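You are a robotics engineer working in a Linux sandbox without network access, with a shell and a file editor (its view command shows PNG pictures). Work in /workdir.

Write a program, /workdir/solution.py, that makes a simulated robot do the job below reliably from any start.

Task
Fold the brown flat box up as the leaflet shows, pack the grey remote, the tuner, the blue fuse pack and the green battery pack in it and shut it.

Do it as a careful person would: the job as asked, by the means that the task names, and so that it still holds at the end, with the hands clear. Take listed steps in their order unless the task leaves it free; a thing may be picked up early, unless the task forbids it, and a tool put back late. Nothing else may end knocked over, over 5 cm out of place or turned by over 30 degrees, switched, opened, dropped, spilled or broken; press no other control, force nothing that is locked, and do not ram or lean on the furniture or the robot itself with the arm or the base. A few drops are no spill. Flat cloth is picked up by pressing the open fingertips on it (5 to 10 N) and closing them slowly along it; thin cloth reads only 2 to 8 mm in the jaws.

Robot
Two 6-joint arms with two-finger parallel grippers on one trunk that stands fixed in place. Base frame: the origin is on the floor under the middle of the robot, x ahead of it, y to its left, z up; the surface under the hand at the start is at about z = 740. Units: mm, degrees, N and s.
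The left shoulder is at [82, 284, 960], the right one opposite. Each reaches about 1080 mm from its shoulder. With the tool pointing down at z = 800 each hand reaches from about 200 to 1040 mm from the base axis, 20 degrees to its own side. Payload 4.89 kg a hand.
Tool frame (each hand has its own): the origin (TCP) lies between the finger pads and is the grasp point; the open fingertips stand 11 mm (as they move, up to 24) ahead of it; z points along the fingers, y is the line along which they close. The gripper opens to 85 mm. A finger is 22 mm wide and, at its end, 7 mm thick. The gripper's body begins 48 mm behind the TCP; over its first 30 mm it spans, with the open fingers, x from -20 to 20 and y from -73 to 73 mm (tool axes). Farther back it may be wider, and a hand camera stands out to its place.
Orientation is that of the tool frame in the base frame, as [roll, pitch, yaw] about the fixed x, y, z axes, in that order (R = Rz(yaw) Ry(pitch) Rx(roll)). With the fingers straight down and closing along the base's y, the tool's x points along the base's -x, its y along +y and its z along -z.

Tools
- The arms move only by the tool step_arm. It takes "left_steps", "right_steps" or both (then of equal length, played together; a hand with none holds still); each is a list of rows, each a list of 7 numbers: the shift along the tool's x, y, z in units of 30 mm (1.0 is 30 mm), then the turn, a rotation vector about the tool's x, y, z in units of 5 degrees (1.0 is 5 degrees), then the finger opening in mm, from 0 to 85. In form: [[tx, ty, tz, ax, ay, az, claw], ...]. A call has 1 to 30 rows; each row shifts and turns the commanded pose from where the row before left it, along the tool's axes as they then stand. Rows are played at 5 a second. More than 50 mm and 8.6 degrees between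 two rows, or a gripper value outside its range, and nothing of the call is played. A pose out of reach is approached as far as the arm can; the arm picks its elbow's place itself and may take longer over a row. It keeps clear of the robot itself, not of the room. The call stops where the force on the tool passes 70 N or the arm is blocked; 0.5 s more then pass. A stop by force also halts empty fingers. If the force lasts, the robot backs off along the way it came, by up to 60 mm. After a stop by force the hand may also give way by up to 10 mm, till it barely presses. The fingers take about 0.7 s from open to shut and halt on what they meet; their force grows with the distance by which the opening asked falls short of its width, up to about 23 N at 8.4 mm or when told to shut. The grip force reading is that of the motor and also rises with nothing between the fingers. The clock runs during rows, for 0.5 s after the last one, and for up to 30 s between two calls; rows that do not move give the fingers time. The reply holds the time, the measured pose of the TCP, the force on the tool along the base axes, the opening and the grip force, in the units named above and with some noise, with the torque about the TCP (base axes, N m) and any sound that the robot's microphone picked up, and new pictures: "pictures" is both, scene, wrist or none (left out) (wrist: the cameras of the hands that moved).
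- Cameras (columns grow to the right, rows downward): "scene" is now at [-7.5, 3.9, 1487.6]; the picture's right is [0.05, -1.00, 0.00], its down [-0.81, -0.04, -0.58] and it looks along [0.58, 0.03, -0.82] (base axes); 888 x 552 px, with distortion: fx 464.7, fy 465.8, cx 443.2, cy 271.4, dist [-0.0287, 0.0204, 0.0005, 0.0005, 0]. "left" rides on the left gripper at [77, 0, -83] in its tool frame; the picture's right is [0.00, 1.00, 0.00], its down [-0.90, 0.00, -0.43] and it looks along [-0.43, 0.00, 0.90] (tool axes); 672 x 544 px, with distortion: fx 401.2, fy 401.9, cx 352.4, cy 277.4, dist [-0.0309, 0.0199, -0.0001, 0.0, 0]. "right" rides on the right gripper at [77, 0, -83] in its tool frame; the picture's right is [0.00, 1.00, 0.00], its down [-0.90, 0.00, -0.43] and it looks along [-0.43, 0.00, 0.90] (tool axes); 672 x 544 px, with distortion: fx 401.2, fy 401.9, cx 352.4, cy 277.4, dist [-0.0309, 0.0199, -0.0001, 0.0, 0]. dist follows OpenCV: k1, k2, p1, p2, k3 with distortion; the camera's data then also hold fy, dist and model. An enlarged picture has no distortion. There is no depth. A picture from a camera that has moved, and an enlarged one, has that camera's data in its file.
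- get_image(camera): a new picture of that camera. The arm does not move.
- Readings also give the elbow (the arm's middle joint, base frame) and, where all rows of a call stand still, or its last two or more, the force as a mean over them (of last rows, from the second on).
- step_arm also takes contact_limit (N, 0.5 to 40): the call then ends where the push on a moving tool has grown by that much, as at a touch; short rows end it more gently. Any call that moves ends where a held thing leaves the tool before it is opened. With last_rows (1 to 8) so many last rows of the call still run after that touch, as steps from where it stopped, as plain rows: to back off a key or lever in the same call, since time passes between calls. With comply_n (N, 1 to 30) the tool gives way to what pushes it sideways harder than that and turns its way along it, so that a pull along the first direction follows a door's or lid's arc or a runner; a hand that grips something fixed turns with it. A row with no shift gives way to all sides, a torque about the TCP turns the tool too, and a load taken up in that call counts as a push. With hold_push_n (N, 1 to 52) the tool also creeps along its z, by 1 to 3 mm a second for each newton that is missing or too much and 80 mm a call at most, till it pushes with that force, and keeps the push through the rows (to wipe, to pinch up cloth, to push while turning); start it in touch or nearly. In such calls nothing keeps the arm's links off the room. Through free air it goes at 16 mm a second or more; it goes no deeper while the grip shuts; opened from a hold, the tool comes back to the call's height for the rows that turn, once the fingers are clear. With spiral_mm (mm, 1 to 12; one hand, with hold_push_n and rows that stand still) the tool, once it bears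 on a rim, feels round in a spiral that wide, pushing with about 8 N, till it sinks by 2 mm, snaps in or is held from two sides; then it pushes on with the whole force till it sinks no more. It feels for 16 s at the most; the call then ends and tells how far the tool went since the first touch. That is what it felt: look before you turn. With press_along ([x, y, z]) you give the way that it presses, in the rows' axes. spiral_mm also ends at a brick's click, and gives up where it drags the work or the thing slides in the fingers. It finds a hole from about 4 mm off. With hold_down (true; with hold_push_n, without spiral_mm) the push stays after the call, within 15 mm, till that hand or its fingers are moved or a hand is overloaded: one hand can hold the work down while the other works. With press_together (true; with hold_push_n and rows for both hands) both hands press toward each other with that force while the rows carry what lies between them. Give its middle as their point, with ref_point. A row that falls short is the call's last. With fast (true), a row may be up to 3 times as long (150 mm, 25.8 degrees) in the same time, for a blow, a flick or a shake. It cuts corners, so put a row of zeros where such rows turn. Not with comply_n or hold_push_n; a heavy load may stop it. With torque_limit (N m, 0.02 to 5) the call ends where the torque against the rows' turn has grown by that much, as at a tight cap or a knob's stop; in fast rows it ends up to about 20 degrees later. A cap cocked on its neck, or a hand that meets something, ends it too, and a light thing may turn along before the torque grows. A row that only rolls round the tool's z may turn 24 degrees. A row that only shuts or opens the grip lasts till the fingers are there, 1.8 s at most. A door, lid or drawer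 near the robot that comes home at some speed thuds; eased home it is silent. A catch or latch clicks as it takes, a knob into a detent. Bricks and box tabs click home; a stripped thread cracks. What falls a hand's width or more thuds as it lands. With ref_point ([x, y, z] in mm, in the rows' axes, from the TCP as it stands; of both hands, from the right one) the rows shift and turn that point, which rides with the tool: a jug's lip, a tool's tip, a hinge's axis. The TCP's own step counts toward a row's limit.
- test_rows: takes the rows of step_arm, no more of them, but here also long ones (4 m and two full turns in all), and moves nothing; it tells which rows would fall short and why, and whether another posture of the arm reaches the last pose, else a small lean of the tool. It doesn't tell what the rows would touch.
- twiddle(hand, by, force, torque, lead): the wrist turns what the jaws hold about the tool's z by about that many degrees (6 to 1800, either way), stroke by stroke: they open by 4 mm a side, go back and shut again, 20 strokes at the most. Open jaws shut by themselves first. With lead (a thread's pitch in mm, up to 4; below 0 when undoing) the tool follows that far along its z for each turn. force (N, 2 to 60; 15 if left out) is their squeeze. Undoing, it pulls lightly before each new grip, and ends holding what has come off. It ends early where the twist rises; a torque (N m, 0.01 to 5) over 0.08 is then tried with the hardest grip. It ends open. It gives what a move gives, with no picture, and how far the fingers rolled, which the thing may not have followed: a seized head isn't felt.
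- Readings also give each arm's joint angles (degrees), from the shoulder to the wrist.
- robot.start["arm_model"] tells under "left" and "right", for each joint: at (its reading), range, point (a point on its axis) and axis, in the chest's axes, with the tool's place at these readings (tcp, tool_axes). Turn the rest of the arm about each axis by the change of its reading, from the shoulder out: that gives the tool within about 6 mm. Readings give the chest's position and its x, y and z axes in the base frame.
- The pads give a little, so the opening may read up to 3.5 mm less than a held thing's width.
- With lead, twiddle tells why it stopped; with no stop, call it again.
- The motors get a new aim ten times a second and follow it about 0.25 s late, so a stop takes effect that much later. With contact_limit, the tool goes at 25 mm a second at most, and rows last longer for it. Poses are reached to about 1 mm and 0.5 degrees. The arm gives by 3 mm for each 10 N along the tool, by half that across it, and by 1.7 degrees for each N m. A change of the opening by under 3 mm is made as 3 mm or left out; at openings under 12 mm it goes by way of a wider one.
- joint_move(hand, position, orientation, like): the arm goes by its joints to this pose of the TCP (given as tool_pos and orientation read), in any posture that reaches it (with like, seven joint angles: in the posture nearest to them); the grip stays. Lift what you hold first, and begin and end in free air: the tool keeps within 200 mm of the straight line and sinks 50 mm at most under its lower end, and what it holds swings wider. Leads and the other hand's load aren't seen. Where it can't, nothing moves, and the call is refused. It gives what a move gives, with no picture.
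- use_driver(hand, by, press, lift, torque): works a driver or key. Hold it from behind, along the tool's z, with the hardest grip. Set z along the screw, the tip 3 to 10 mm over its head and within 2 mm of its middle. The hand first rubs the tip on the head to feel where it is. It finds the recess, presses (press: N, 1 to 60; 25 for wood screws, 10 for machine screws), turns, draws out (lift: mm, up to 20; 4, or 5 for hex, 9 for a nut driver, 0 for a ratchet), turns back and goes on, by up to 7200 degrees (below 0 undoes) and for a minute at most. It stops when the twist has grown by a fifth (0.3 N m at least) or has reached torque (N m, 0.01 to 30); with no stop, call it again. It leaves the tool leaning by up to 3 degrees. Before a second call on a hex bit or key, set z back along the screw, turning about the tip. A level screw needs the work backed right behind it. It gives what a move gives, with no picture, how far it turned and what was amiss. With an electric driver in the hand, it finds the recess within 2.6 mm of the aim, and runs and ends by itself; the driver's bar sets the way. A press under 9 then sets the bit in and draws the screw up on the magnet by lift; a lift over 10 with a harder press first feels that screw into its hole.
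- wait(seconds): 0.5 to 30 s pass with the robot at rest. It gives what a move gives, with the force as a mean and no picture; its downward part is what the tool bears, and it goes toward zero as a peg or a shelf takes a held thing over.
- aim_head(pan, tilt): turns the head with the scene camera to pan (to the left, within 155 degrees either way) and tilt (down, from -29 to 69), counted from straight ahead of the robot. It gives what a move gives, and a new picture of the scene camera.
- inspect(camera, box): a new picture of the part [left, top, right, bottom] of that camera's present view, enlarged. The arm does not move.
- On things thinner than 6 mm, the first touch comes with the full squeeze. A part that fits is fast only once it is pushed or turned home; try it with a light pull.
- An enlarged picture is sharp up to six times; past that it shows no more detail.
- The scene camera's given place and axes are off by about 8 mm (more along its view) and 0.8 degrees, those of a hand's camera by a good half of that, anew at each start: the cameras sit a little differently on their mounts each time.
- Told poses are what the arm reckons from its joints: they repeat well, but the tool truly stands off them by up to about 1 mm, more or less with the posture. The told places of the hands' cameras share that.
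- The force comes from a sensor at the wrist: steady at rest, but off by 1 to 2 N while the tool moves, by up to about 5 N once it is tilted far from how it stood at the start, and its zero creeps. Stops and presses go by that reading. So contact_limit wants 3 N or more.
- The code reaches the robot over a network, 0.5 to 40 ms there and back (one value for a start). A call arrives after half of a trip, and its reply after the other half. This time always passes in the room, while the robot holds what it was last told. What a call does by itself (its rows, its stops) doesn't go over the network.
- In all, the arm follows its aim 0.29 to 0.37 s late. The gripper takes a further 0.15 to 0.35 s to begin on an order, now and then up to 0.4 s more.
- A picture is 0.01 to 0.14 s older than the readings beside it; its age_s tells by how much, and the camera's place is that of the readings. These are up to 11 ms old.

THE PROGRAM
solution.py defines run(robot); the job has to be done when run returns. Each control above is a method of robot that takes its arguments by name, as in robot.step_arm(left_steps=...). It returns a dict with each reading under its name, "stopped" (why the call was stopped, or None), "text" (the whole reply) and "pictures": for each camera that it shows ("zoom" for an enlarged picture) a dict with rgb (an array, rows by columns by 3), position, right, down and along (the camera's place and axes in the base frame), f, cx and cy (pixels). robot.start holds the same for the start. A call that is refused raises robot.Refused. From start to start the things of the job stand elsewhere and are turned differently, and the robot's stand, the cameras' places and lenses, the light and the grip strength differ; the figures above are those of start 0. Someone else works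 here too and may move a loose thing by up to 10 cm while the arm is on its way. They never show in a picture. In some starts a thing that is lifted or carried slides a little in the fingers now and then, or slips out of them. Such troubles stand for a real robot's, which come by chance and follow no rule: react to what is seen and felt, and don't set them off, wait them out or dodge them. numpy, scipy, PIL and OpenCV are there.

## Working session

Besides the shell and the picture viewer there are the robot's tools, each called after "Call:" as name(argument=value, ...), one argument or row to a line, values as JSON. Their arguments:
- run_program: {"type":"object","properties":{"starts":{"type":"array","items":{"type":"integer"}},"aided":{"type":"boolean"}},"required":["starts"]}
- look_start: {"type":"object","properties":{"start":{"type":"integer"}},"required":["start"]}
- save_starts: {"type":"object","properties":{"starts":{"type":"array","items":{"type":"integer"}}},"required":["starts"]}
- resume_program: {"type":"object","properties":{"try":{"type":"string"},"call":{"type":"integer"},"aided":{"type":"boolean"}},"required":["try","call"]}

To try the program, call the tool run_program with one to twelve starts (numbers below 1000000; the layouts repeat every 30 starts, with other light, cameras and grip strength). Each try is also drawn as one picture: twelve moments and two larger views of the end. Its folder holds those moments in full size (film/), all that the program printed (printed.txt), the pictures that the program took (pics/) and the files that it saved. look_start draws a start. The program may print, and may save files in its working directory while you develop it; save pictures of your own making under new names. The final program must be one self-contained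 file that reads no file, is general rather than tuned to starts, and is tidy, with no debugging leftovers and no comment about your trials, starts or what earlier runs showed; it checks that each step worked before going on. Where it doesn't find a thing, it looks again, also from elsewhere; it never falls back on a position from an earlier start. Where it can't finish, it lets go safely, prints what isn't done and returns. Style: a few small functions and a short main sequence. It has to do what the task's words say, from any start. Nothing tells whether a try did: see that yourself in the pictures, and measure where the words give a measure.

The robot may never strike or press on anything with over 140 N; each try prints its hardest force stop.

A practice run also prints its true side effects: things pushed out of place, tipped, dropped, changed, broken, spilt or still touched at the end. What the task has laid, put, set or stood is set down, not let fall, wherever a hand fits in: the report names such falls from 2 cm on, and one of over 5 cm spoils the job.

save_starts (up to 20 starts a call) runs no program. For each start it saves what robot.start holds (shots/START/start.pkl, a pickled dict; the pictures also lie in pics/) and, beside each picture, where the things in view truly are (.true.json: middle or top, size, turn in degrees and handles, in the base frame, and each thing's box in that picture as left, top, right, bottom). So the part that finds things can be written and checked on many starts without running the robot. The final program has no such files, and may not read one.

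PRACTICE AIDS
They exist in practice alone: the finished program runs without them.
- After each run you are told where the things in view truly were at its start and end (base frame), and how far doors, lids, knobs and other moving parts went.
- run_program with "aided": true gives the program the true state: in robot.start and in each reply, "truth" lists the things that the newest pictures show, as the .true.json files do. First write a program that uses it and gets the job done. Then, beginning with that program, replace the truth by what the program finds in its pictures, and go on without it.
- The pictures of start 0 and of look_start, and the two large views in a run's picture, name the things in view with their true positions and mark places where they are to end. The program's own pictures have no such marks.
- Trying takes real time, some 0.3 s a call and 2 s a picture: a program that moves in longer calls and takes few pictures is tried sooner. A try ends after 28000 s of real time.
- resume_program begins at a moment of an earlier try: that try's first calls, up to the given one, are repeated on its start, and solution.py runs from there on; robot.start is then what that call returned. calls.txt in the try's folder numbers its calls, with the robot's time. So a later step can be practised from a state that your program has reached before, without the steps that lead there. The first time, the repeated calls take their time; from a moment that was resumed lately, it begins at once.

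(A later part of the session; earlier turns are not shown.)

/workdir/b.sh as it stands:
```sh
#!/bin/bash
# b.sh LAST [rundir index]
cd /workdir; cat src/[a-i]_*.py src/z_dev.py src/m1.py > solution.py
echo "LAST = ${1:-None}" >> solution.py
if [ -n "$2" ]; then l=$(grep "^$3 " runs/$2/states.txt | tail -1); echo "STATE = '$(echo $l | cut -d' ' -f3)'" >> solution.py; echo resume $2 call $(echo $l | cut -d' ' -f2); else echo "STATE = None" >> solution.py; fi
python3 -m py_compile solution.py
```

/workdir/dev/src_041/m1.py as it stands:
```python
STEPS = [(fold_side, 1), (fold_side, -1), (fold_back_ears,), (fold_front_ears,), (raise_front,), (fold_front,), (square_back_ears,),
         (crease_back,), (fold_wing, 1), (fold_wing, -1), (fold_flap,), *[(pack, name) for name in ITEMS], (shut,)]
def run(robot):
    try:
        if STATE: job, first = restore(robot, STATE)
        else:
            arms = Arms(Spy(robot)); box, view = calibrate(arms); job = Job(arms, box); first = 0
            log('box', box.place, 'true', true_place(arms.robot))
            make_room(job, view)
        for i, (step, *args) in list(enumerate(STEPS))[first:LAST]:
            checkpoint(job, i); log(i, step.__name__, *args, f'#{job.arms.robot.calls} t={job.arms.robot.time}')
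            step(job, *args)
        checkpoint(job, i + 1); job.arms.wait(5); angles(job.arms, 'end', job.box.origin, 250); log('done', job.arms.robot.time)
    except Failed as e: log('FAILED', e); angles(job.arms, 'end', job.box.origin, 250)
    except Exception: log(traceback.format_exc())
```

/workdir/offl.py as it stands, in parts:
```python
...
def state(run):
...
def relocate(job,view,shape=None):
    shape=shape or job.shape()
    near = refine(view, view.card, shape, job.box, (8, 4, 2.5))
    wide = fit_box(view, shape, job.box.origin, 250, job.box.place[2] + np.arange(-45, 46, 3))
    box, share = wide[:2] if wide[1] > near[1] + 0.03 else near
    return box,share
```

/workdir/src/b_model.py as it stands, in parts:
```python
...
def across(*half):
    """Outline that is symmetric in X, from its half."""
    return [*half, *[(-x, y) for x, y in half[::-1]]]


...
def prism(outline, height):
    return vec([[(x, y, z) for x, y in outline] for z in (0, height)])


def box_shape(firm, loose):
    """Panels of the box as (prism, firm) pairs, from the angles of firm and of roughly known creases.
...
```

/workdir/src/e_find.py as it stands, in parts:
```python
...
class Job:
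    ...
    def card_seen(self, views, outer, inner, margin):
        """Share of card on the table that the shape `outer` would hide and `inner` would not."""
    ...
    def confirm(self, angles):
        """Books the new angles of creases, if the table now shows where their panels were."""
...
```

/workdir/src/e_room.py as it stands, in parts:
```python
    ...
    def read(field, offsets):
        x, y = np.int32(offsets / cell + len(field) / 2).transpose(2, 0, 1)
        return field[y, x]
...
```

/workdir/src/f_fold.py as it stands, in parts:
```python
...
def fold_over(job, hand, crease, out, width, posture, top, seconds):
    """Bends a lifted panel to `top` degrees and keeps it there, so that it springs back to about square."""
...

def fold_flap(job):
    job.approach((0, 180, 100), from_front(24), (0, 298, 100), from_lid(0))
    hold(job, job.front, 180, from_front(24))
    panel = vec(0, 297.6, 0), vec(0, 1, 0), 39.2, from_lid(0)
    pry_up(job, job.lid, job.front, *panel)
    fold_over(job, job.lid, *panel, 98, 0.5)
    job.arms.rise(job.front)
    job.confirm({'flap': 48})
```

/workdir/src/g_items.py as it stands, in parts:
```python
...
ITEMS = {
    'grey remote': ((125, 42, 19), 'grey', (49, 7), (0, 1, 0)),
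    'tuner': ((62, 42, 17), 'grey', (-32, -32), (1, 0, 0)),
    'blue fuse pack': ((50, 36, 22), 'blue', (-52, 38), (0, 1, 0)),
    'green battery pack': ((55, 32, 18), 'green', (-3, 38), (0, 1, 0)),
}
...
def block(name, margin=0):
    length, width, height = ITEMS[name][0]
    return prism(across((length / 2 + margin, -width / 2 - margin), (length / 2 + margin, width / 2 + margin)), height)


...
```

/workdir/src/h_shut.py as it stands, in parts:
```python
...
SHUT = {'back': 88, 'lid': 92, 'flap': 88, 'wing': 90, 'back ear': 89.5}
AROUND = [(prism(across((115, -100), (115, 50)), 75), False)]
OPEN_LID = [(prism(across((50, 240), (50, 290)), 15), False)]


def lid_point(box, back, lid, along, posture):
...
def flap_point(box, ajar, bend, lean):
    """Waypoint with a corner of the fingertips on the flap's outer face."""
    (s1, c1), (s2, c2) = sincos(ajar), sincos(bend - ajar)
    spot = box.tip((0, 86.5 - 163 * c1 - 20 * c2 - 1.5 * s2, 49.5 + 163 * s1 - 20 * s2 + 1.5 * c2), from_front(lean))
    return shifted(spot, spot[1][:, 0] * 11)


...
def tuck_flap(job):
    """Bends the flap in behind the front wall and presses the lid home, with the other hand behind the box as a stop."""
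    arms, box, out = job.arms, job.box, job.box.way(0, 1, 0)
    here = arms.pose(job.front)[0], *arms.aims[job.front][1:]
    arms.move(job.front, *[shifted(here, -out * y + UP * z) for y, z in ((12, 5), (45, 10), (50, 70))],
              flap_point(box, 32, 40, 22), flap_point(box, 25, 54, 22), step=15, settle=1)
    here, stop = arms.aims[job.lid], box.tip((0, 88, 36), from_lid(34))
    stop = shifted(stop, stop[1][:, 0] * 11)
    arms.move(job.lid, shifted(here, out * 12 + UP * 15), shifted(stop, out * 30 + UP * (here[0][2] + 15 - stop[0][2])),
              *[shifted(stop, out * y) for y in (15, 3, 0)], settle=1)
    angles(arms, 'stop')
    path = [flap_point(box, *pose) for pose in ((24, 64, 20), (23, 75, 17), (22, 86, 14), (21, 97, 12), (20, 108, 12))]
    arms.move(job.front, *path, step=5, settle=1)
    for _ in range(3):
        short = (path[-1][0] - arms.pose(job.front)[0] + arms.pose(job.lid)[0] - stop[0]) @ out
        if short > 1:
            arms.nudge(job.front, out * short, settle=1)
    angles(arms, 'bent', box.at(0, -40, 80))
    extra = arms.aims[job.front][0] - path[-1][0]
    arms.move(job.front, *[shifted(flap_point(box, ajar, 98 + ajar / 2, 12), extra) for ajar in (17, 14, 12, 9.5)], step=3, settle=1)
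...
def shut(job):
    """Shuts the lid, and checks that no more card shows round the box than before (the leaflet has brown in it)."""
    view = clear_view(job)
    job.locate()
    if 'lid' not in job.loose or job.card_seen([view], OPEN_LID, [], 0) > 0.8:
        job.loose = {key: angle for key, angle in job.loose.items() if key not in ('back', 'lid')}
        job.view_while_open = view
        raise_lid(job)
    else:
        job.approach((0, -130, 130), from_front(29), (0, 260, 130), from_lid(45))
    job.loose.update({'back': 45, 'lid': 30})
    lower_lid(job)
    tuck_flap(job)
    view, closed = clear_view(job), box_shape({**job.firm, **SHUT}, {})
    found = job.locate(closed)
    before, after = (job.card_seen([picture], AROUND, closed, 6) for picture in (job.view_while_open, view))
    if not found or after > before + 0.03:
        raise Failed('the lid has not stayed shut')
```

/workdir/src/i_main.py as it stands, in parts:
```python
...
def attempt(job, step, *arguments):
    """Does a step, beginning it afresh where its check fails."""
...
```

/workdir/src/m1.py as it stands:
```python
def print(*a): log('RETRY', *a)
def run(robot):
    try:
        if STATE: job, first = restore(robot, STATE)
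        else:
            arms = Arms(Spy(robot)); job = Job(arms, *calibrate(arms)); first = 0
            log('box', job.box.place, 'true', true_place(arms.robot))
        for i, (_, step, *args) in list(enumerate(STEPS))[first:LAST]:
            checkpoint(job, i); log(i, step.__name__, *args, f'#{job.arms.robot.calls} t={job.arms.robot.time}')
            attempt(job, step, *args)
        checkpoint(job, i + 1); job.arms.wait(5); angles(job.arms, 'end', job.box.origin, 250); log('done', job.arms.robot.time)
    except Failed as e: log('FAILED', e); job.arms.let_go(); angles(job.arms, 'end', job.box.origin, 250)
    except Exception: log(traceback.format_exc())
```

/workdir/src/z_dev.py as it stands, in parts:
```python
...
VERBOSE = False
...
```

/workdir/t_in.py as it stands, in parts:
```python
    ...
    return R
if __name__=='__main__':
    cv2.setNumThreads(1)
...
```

```bash
cd /workdir; grep -h -E "^   (ajar|stop|bent|let go) " runs/04[5-9]*/log.txt runs/05[0-2]*/log.txt 2>/dev/null | cut -c1-200 | head -60; python3 - <<'P'
from PIL import Image
d='runs/057_start795/pics/'
ims=[Image.open(d+f) for f in ('499_zoom.png','502_scene.png','507_zoom.png','510_zoom.png')]
print([i.size for i in ims])
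W=888
o=Image.new('RGB',(2*W,1104))
for k,i in enumerate(ims):
    o.paste(i,((k%2)*W,(k//2)*552))
o.save('dev/f795b.png')
P
```

```text
   ajar #412 R [-2.2 -0.2 24.4] L [ 0.7 -0.1  2. ] gaps 0.0 0.0 bawa=91 frwa=89 inwa=89 Lfrea=90 Lliwi=90 li=63 lifl=49 Rfrea=90 Rliwi=95 wato=90 [543.0, 19.0, 741.0] -8.0 0
   stop #415 R [-0.4  0.6  0.5] L [ 1.5  0.4 -0.3] gaps 0.0 0.0 bawa=90 frwa=89 inwa=89 Lbaea=96 Lfrea=90 li=66 lifl=49 Rbaea=95 Rfrea=90 wato=90 [543.0, 20.0, 741.0] -8.0 0
   bent #418 R [-0.5 -8.4  2.7] L [2.3 7.4 0.1] gaps 0.0 0.0 bawa=86 frwa=89 inwa=89 Lbaea=89 Lfrea=90 li=77 lifl=105 Rbaea=89 Rfrea=90 wato=90 [543.0, 22.0, 741.0] -8.0 0
   let go #421 R [-0.2  0.5 -0.1] L [1.9 1.2 1.1] gaps 0.0 0.0 bawa=87 frwa=89 inwa=89 Lbaea=89 Lfrea=90 li=86 lifl=91 Rbaea=89 Rfrea=90 wato=90 [543.0, 20.0, 741.0] -8.0 0
   ajar #462 R [-1.6 -1.  24.2] L [0.7 0.4 1.6] gaps 0.0 0.0 bawa=91 frwa=90 inwa=86 Lfrea=90 Lliwi=90 Lsi=90 li=62 lifl=48 Rliwi=93 wato=93 [570.0, 116.0, 741.0] -21.0 0
   stop #465 R [-0.2  0.2  1.2] L [ 0.5  0.5 -0.1] gaps 0.0 0.0 bawa=90 frwa=89 inwa=86 Lbaea=97 Lfrea=90 Lliwi=90 li=67 lifl=48 Rbaea=95 wato=93 [570.0, 116.0, 741.0] -21.0 0
   bent #468 R [-2.9 -7.8  2.9] L [3.4 7.6 0.3] gaps 0.0 0.0 bawa=86 frwa=89 inwa=86 Lbaea=89 Lfrea=90 Lliwi=90 li=77 lifl=101 Rbaea=89 wato=93 [572.0, 119.0, 741.0] -21.0 0
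   let go #471 R [-0.2  0.9  0.3] L [0.8 1.4 0. ] gaps 0.0 0.0 bawa=87 frwa=89 inwa=86 Lbaea=89 Lfrea=90 Lliwi=90 li=86 lifl=91 Rbaea=89 wato=93 [571.0, 118.0, 741.0] -22.0 0
   ajar #398 R [-0.8 -1.4 22.4] L [0.  0.7 2.1] gaps 0.0 0.0 bawa=91 frwa=89 inwa=87 Lfrea=90 Lliwi=89 li=63 lifl=50 Rfrea=90 Rliwi=93 wato=92 [644.0, 10.0, 741.0] 24.0 0
   stop #401 R [-0.1  0.8  0.3] L [0.6 0.  0.1] gaps 0.0 0.0 bawa=90 frwa=89 inwa=87 Lbaea=97 Lfrea=90 li=66 lifl=50 Rbaea=95 Rfrea=90 wato=92 [644.0, 10.0, 741.0] 23.0 0
   bent #404 R [ 2.2 -6.6  2.5] L [-2.6  6.1  0.1] gaps 0.0 0.0 bawa=85 frwa=89 inwa=87 Lbaea=89 Lfrea=90 li=76 lifl=105 Rbaea=89 Rfrea=90 wato=92 [644.0, 10.0, 741.0] 24.0 0
   let go #407 R [-0.9  1.3  0.6] L [-0.2  0.9  0.5] gaps 0.0 0.0 bawa=87 frwa=89 inwa=87 Lbaea=89 Lfrea=90 li=85 lifl=91 Rbaea=89 Rfrea=90 wato=92 [645.0, 9.0, 741.0] 23.0 0
   ajar #415 R [-0.4 -0.6 23.8] L [0.2 1.2 1.4] gaps 0.0 0.0 bawa=91 frwa=89 inwa=89 Lfrea=90 Lliwi=90 li=63 lifl=49 Rfrea=90 Rliwi=92 wato=90 [508.0, 37.0, 741.0] 1.0 0
   stop #418 R [-0.1  0.1  0.7] L [-0.5  1.1 -0.5] gaps 0.0 0.0 bawa=90 frwa=89 inwa=89 Lbaea=95 Lfrea=90 li=66 lifl=49 Rbaea=96 Rfrea=90 wato=90 [508.0, 37.0, 741.0] 1.0 0
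   bent #421 R [-1.  -8.1  3.3] L [-0.6  7.2 -0.4] gaps 0.0 0.0 bawa=86 frwa=89 inwa=89 Lbaea=89 Lfrea=90 li=77 lifl=102 Rbaea=89 Rfrea=90 wato=90 [508.0, 39.0, 741.0] 2.0 0
   let go #424 R [-0.3  0.9  1. ] L [-0.2  1.4 -0.3] gaps 0.0 0.0 bawa=87 frwa=89 inwa=89 Lbaea=89 Lfrea=90 li=86 lifl=91 Rbaea=89 Rfrea=90 wato=90 [508.0, 38.0, 741.0] 1.0 0
   ajar #398 R [-0.4 -1.  23.2] L [-1.6  1.   2.3] gaps 0.0 0.0 bawa=91 frwa=89 inwa=88 Lfrea=90 Lliwi=90 li=64 lifl=49 Rfrea=90 Rliwi=95 wato=92 [617.0, 10.0, 741.0] -6.0 0
   stop #401 R [-0.1 -0.1  1.4] L [-0.7  0.2  0.3] gaps 0.0 0.0 bawa=90 frwa=89 inwa=88 Lbaea=96 Lfrea=90 li=66 lifl=49 Rbaea=95 Rfrea=90 wato=92 [617.0, 10.0, 741.0] -6.0 0
   bent #404 R [-0.5 -8.1  2.5] L [0.3 6.8 0.3] gaps 0.0 0.0 bawa=86 frwa=89 inwa=88 Lbaea=89 Lfrea=90 li=77 lifl=105 Rbaea=89 Rfrea=90 wato=92 [618.0, 13.0, 741.0] -6.0 0
   let go #407 R [-0.4  0.3 -0.1] L [-0.2  0.1  0.3] gaps 0.0 0.0 bawa=87 frwa=89 inwa=88 Lbaea=89 Lfrea=90 li=86 lifl=91 Rbaea=89 Rfrea=90 wato=92 [618.0, 11.0, 741.0] -6.0 0
   ajar #467 R [-2.  -1.2 22. ] L [-0.6  0.4  2.4] gaps 0.0 0.0 bawa=91 frwa=90 inwa=86 Lfrea=90 Lliwi=89 li=63 lifl=51 Rfrea=90 Rliwi=95 wato=93 [656.0, 16.0, 741.0] 23.0 0
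   stop #470 R [-0.8  1.1  0.4] L [-0.4  0.5  0.1] gaps 0.0 0.0 bawa=90 frwa=89 inwa=86 Lbaea=97 Lfrea=90 li=65 lifl=51 Rbaea=96 Rfrea=90 wato=93 [656.0, 16.0, 741.0] 23.0 0
   bent #473 R [ 2.8 -6.1  2.1] L [-2.6  5.1  0.3] gaps 0.0 0.0 bawa=85 frwa=89 inwa=86 Lbaea=89 Lfrea=90 li=76 lifl=103 Rbaea=89 Rfrea=90 wato=93 [656.0, 17.0, 741.0] 23.0 0
   let go #476 R [-0.1  0.6  0.1] L [-0.6  1.7  0.9] gaps 0.0 0.0 bawa=87 frwa=89 inwa=86 Lbaea=89 Lfrea=90 li=85 lifl=91 Rbaea=89 Rfrea=90 wato=93 [656.0, 16.0, 741.0] 23.0 0
   ajar #439 R [-1.7 -1.7 22.2] L [0.  0.9 1.7] gaps 0.0 0.0 bawa=91 frwa=89 inwa=90 Lfrea=90 Lliwi=90 li=63 lifl=48 Rfrea=90 Rliwi=92 wato=89 [586.0, -118.0, 741.0] -16.0 0
   stop #442 R [-0.3  0.5  0.6] L [0.2 0.4 0.1] gaps 0.0 0.0 bawa=90 frwa=89 inwa=90 Lbaea=97 Lfrea=90 li=66 lifl=48 Rbaea=96 Rfrea=90 wato=89 [586.0, -118.0, 741.0] -16.0 0
   bent #445 R [-1.4 -8.   2.2] L [1.9 6.6 0.1] gaps 0.0 0.0 bawa=86 frwa=89 inwa=90 Lbaea=89 Lfrea=90 li=76 lifl=103 Rbaea=89 Rfrea=90 wato=89 [588.0, -115.0, 741.0] -16.0 0
   let go #448 R [-0.1  0.9 -0.2] L [ 0.5  0.9 -0.1] gaps 0.0 0.0 bawa=87 frwa=89 inwa=90 Lbaea=89 Lfrea=90 li=86 lifl=91 Rbaea=89 Rfrea=90 wato=89 [587.0, -116.0, 741.0] -16.0 0
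   ajar #399 R [-1.4 -1.9 25. ] L [-0.7  1.2  1. ] gaps 0.0 0.0 bawa=91 frwa=89 inwa=87 Lfrea=90 Lliwi=89 li=63 lifl=50 Rfrea=90 Rliwi=93 wato=92 [644.0, 9.0, 741.0] 23.0 0
   ajar #419 R [ 0.3 -0.6 22.3] L [-0.6  1.   0.8] gaps 0.0 0.0 bawa=91 frwa=89 inwa=87 Lfrea=90 Lliwi=89 li=64 lifl=50 Rfrea=90 Rliwi=93 wato=92 [644.0, 9.0, 741.0] 24.0 0
   stop #422 R [1.9 1.1 1.5] L [ 0.3  0.5 -0.4] gaps 0.0 0.0 bawa=90 frwa=89 inwa=87 Lbaea=97 Lfrea=90 li=65 lifl=50 Rbaea=95 Rfrea=90 wato=92 [644.0, 9.0, 741.0] 24.0 0
   bent #425 R [ 3.8 -4.8  2.3] L [-3.7  7.3 -0.1] gaps 0.0 0.0 bawa=86 frwa=89 inwa=87 Lbaea=93 Lfrea=90 li=75 lifl=105 Rbaea=93 Rfrea=90 wato=92 [645.0, 9.0, 741.0] 23.0 0
   let go #428 R [ 0.3  1.  -0.1] L [-0.1  0.8  0.1] gaps 0.0 0.0 bawa=87 frwa=89 inwa=87 Lbaea=89 Lfrea=90 li=85 lifl=91 Rbaea=89 Rfrea=90 wato=92 [646.0, 7.0, 741.0] 23.0 0
   ajar #398 R [-0.7 -2.  22.6] L [0.2 0.3 1.7] gaps 0.0 0.0 bawa=91 frwa=89 inwa=88 Lfrea=90 Lliwi=90 li=64 lifl=50 Rfrea=90 Rliwi=95 wato=91 [605.0, 7.0, 741.0] 16.0 0
   stop #400 R [0.4 0.7 1.9] L [-0.1  0.6 -1. ] gaps 0.0 0.0 bawa=91 frwa=89 inwa=88 Lbaea=97 Lfrea=90 li=65 lifl=50 Rbaea=96 Rfrea=90 wato=91 [605.0, 7.0, 741.0] 16.0 0
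   bent #402 R [ 2.3 -6.5  2.7] L [-1.7  5.3 -0.8] gaps 0.0 0.0 bawa=85 frwa=89 inwa=88 Lbaea=89 Lfrea=90 li=76 lifl=102 Rbaea=89 Rfrea=90 wato=91 [605.0, 7.0, 741.0] 16.0 0
   let go #404 R [0.1 0.7 0.1] L [-0.7  1.3 -0.4] gaps 0.0 0.0 bawa=87 frwa=89 inwa=88 Lbaea=89 Lfrea=90 li=85 lifl=91 Rbaea=89 Rfrea=90 wato=91 [605.0, 7.0, 741.0] 16.0 0
   ajar #401 R [-1.6 -1.5 24.5] L [0.4 0.1 1.9] gaps 0.0 0.0 bawa=91 frwa=89 inwa=88 Lfrea=90 Lliwi=90 li=64 lifl=47 Rfrea=90 Rliwi=95 wato=92 [544.0, -163.0, 741.0] -15.0 0
   stop #403 R [-0.4 -0.8  1.1] L [-0.2  0.7 -0.2] gaps 0.0 0.0 bawa=90 frwa=89 inwa=88 Lbaea=97 Lfrea=90 li=66 lifl=47 Rbaea=93 Rfrea=90 wato=92 [544.0, -163.0, 741.0] -15.0 0
   bent #405 R [-2.6 -7.5  2.4] L [ 0.9  7.  -0.2] gaps 0.0 0.0 bawa=85 frwa=89 inwa=88 Lbaea=89 Lfrea=90 li=76 lifl=106 Rbaea=89 Rfrea=90 wato=92 [544.0, -163.0, 741.0] -15.0 0
   let go #407 R [ 0.  -0.2  0.1] L [0.5 1.1 0.2] gaps 0.0 0.0 bawa=87 frwa=89 inwa=88 Lbaea=89 Lfrea=90 li=85 lifl=91 Rbaea=89 Rfrea=90 wato=92 [543.0, -164.0, 741.0] -15.0 0
   ajar #412 R [-0.4 -1.7 23.5] L [-0.1 -0.4  1.8] gaps 0.0 0.0 bawa=91 frwa=89 inwa=89 Lfrea=90 Lliwi=90 li=64 lifl=51 Rfrea=90 Rliwi=96 wato=90 [574.0, 59.0, 741.0] 18.0 0
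   stop #414 R [0.2 0.3 1.3] L [ 0.1  0.7 -0.3] gaps 0.0 0.0 bawa=90 frwa=89 inwa=89 Lbaea=96 Lfrea=90 li=65 lifl=51 Rbaea=95 Rfrea=90 wato=90 [574.0, 59.0, 741.0] 18.0 0
   bent #416 R [ 2.7 -5.8  2.6] L [-1.9  7.  -0.2] gaps 0.0 0.0 bawa=86 frwa=89 inwa=89 Lbaea=93 Lfrea=90 li=75 lifl=104 Rbaea=93 Rfrea=90 wato=90 [575.0, 58.0, 741.0] 18.0 0
   let go #418 R [0.2 0.9 0.2] L [0.5 0.7 0.1] gaps 0.0 0.0 bawa=87 frwa=89 inwa=89 Lbaea=90 Lfrea=90 li=85 lifl=91 Rbaea=89 Rfrea=90 wato=90 [575.0, 57.0, 741.0] 18.0 0
   ajar #409 R [-0.2 -1.1 22.1] L [0.6 1.  1.2] gaps 0.0 0.0 bawa=91 frwa=89 inwa=89 Lfrea=90 Lliwi=89 li=64 lifl=47 Rfrea=90 Rliwi=95 wato=91 [615.0, -163.0, 741.0] -8.0 0
   stop #411 R [-0.1  0.1  0.9] L [ 0.4  0.9 -0.5] gaps 0.0 0.0 bawa=90 frwa=89 inwa=89 Lbaea=97 Lfrea=90 li=66 lifl=47 Rbaea=95 Rfrea=90 wato=91 [615.0, -163.0, 741.0] -8.0 0
   bent #413 R [-1.2 -7.   2.9] L [ 0.7  6.9 -0.4] gaps 0.0 0.0 bawa=85 frwa=89 inwa=89 Lbaea=89 Lfrea=90 li=76 lifl=100 Rbaea=89 Rfrea=90 wato=91 [615.0, -163.0, 741.0] -8.0 0
   let go #415 R [0.  0.9 0.1] L [ 0.4  1.4 -0.4] gaps 0.0 0.0 bawa=87 frwa=89 inwa=89 Lbaea=89 Lfrea=90 li=86 lifl=91 Rbaea=89 Rfrea=90 wato=91 [615.0, -164.0, 741.0] -8.0 0
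   ajar #429 R [-1.6 -0.5 24.3] L [-0.1  0.9  0.8] gaps 0.0 0.0 bawa=91 frwa=89 inwa=90 Lfrea=90 Lliwi=90 li=64 lifl=46 Rfrea=90 Rliwi=95 wato=89 [534.0, 89.0, 741.0] 7.0 0
   stop #431 R [1.1 0.8 1. ] L [ 0.2  0.1 -0.5] gaps 0.0 0.0 bawa=90 frwa=89 inwa=90 Lbaea=96 Lfrea=90 li=66 lifl=47 Rbaea=96 Rfrea=90 wato=89 [534.0, 89.0, 741.0] 7.0 0
   bent #433 R [ 0.2 -7.3  2.6] L [-1.   6.4 -0.5] gaps 0.0 0.0 bawa=85 frwa=89 inwa=90 Lbaea=89 Lfrea=90 li=76 lifl=104 Rbaea=89 Rfrea=90 wato=89 [535.0, 89.0, 741.0] 7.0 0
   let go #435 R [0.4 0.8 0.1] L [ 0.1  0.8 -0.3] gaps 0.0 0.0 bawa=87 frwa=89 inwa=90 Lbaea=89 Lfrea=90 li=85 lifl=91 Rbaea=89 Rfrea=90 wato=89 [534.0, 87.0, 741.0] 7.0 0
   ajar #426 R [-0.6 -0.6 23.7] L [1.1 1.8 1.7] gaps 0.0 0.0 bawa=91 frwa=89 inwa=88 Lfrea=90 Lliwi=90 li=63 lifl=48 Rfrea=90 Rliwi=94 wato=91 [683.0, -34.0, 741.0] 5.0 0
   stop #428 R [0.3 0.  1.4] L [ 0.5  0.7 -0.1] gaps 0.0 0.0 bawa=90 frwa=89 inwa=88 Lbaea=97 Lfrea=90 li=66 lifl=48 Rbaea=96 Rfrea=90 wato=91 [683.0, -34.0, 741.0] 5.0 0
   bent #430 R [ 1.4 -6.8  2.6] L [ 0.2  6.4 -0.1] gaps 0.0 0.0 bawa=85 frwa=89 inwa=88 Lbaea=89 Lfrea=90 li=76 lifl=100 Rbaea=89 Rfrea=90 wato=91 [683.0, -33.0, 741.0] 5.0 0
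   let go #432 R [ 0.   0.1 -0.1] L [0.8 0.8 0.2] gaps 0.0 0.0 bawa=87 frwa=89 inwa=88 Lbaea=89 Lfrea=90 li=85 lifl=91 Rbaea=89 Rfrea=90 wato=91 [683.0, -35.0, 741.0] 5.0 0
   ajar #419 R [-1.1 -0.9 23.9] L [-1.  -0.1  0.8] gaps 0.0 0.0 bawa=91 frwa=89 inwa=90 Lfrea=90 Lliwi=90 li=64 lifl=48 Rfrea=90 Rliwi=94 wato=90 [550.0, 39.0, 741.0] -8.0 0
   stop #421 R [-0.5  0.1  1. ] L [-0.3  0.  -0.2] gaps 0.0 0.0 bawa=90 frwa=89 inwa=90 Lbaea=97 Lfrea=90 li=66 lifl=48 Rbaea=96 Rfrea=90 wato=90 [550.0, 39.0, 741.0] -8.0 0
   bent #423 R [-1.7 -8.6  2.8] L [0.6 7.  0. ] gaps 0.0 0.0 bawa=86 frwa=89 inwa=90 Lbaea=89 Lfrea=90 li=77 lifl=103 Rbaea=89 Rfrea=90 wato=90 [550.0, 41.0, 741.0] -8.0 0
[(888, 549), (888, 552), (888, 549), (888, 549)]
```

View /workdir/dev/f795b.png

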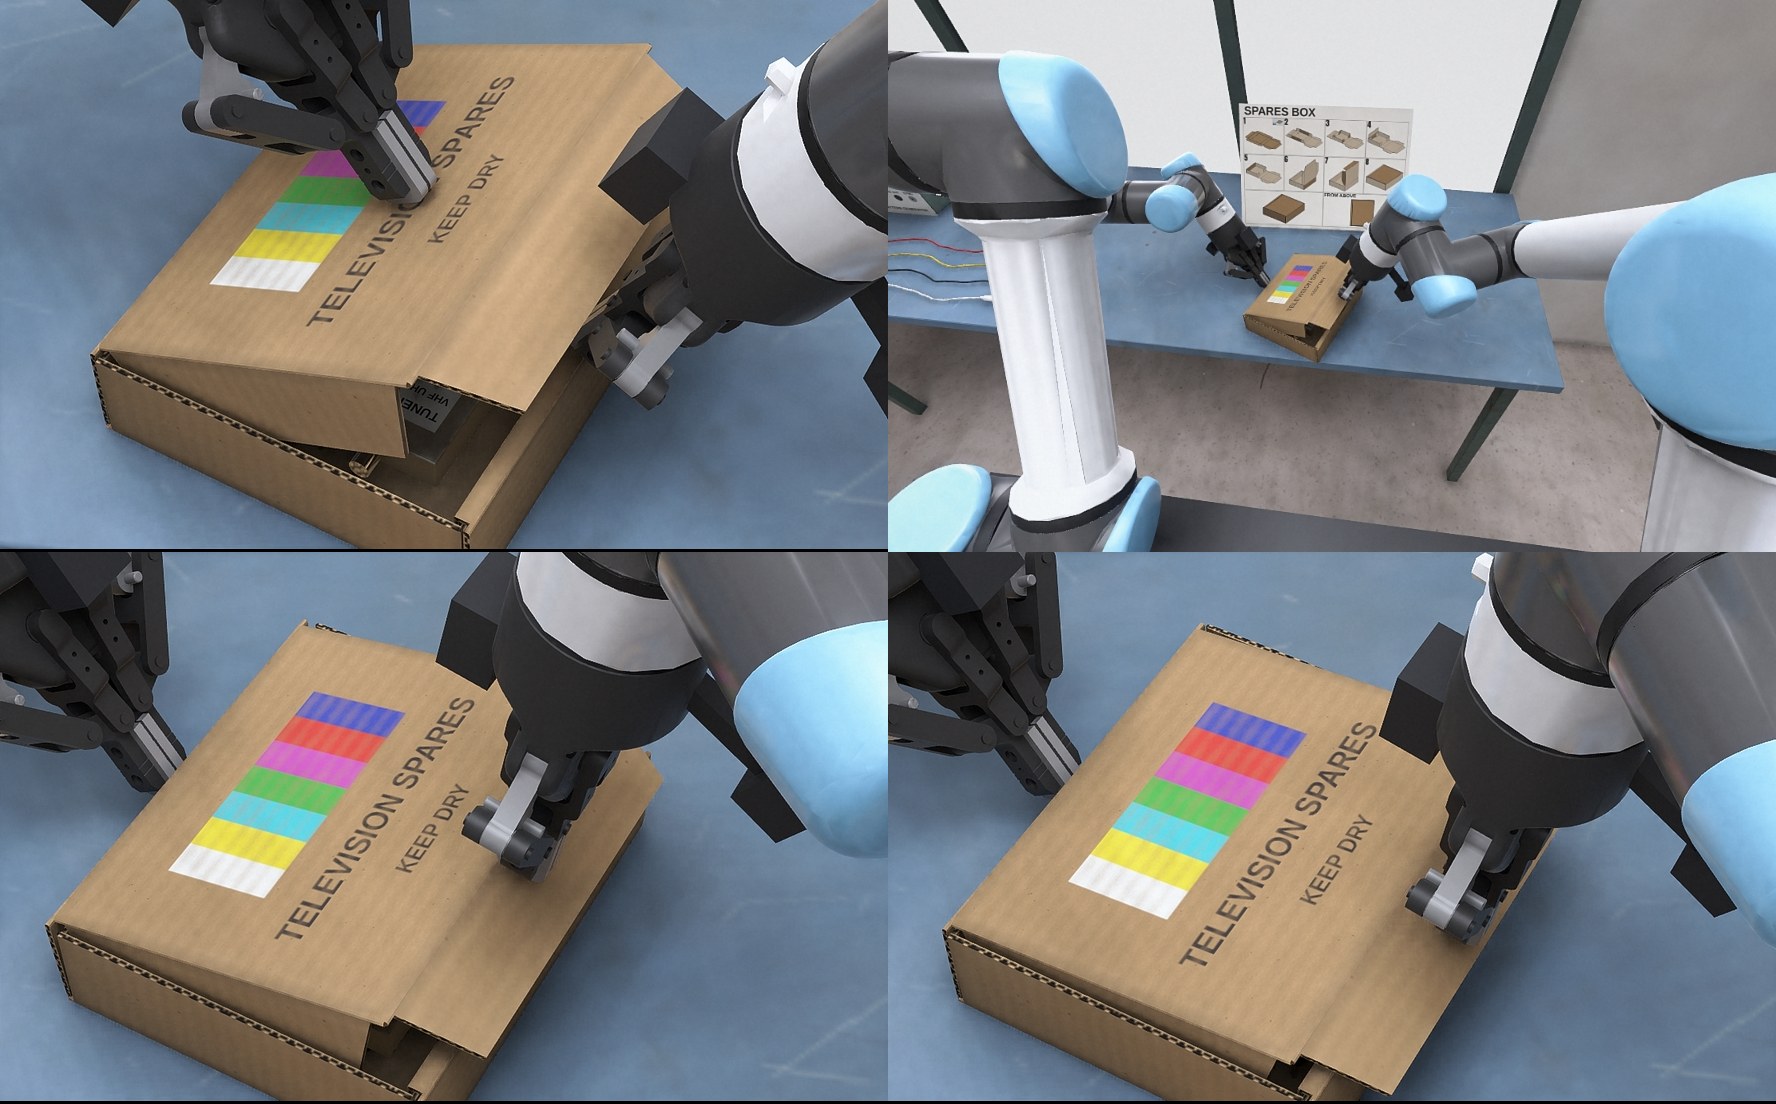

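```bash
cd /workdir; python3 - <<'P'
import re
p='src/f_fold.py'; s=open(p).read()
s=s.replace("""def fold_flap(job):
    job.approach""","""def fold_flap(job):
    \"\"\"Creases the flap to stand steeply, or the fingertip that tucks it in would slide on it.\"\"\"
    job.approach""")
s=s.replace("fold_over(job, job.lid, *panel, 98, 0.5)","fold_over(job, job.lid, *panel, 122, 0.5)").replace("job.confirm({'flap': 48})","job.confirm({'flap': 60})")
open(p,'w').write(s)
p='src/h_shut.py'; s=open(p).read()
s=s.replace("flap_point(box, 32, 40, 22), flap_point(box, 25, 54, 22)","flap_point(box, 32, 48, 22), flap_point(box, 25, 63, 22)")
s=s.replace("((24, 64, 20), (23, 75, 17), (22, 86, 14), (21, 97, 12), (20, 108, 12))","((24, 72, 20), (23, 81, 17), (22, 90, 14), (21, 99, 12), (20, 108, 12))")
s=s.replace("""OPEN_LID = [(prism(across((50, 240), (50, 290)), 15), False)]
""","""OPEN_LID = [(prism(across((50, 240), (50, 290)), 15), False)]
TUNER = [(block('tuner', -6) + (*ITEMS['tuner'][2], 0), False)]
""")
s=s.replace('''"""Shuts the lid, and checks that no more card shows round the box than before (the leaflet has brown in it)."""''','''"""Shuts the lid. It must hide the tuner, and no more card may show round the box than before (the leaflet is partly brown)."""''')
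s=s.replace("    if not found or after > before + 0.03:","    if not found or after > before + 0.03 or job.card_seen([view], TUNER, [], 0) < 0.5:")
open(p,'w').write(s)
p='src/m1.py'; s=open(p).read()
s=s.replace("def run(robot):\n","def run(robot):\n    global VERBOSE\n").replace("            attempt(job, step, *args)","            VERBOSE = i >= 15\n            attempt(job, step, *args)")
open(p,'w').write(s)
P
cat > t_end.py <<'P'
from offl import *
import glob
from multiprocessing import Pool
def one(r):
    run=os.path.basename(r)
    try:
        job,V,files,wide=state(run)
        zs=[f for f in files if 'zoom' in f]
        v=V(zs[-1]); closed=box_shape({**job.firm,**SHUT},{}); job.box,s=relocate(job,v,closed)
        o=V(zs[-6])
        return run, job.box.place.round(), round(s,2), 'tuner shut', round(job.card_seen([v],TUNER,[],0),2),'open', round(job.card_seen([o],TUNER,[],0),2), 'around', round(job.card_seen([v],AROUND,closed,6),3), round(job.card_seen([o],AROUND,closed,6),3)
    except Exception as e: return run, repr(e)
if __name__=='__main__':
    with Pool(4) as p:
        for x in p.imap(one,sorted(glob.glob('runs/053_*')+glob.glob('runs/056_*'))): print(*x)
P
nproc; python3 t_end.py
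```

```text
2
053_start101 [704. 111. 154.] 0.33 tuner shut 0.16 open 0.16 around 0.0 0.0
053_start137 [ 562. -185.    6.] 0.86 tuner shut 1.0 open 0.07 around 0.0 0.0
053_start173 [ 614. -163.  352.] 0.79 tuner shut 1.0 open 0.16 around 0.0 0.0
053_start209 [564. 192. 174.] 0.97 tuner shut 1.0 open 0.03 around 0.0 0.0
053_start245 [560.  21.  17.] 0.92 tuner shut 1.0 open 0.08 around 0.0 0.0
053_start281 [700. 115. 153.] 0.93 tuner shut 0.93 open 0.11 around 0.0 0.0
053_start317 [ 560. -186.    5.] 0.99 tuner shut 1.0 open 0.1 around 0.0 0.0
053_start353 [ 614. -166.  352.] 0.91 tuner shut 1.0 open 0.03 around 0.0 0.0
056_start601 [544.  13. 352.] 0.93 tuner shut 1.0 open 0.16 around 0.0 0.0
056_start633 [620.   8. 355.] 0.8 tuner shut 1.0 open 0.07 around 0.0 0.0
056_start664 [652.  15.  23.] 0.72 tuner shut 1.0 open 0.07 around 0.0 0.0
056_start696 [ 605. -224.    3.] 0.76 tuner shut 1.0 open 0.06 around 0.0 0.0
056_start730 [ 646. -130.   -2.] 0.92 tuner shut 1.0 open 0.16 around 0.0 0.0
056_start763 [603.   6.  14.] 0.86 tuner shut 1.0 open 0.12 around 0.0 0.0
056_start795 [577. 126. 338.] 0.67 tuner shut 0.16 open 0.15 around 0.0 0.0
056_start826 [726. -16.  15.] 0.77 tuner shut 1.0 open 0.11 around 0.0 0.0
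056_start859 [574.  58.  17.] 0.92 tuner shut 1.0 open 0.09 around 0.0 0.0
056_start894 [481. -81. 356.] 0.91 tuner shut 1.0 open 0.09 around 0.0 0.0
056_start926 [647.   4.  24.] 0.64 tuner shut 1.0 open 0.05 around 0.0 0.0
056_start957 [530.  84.   8.] 0.82 tuner shut 1.0 open 0.09 around 0.0 0.0
```

```bash
cd /workdir; ./b.sh
```

```text
(no output)
```

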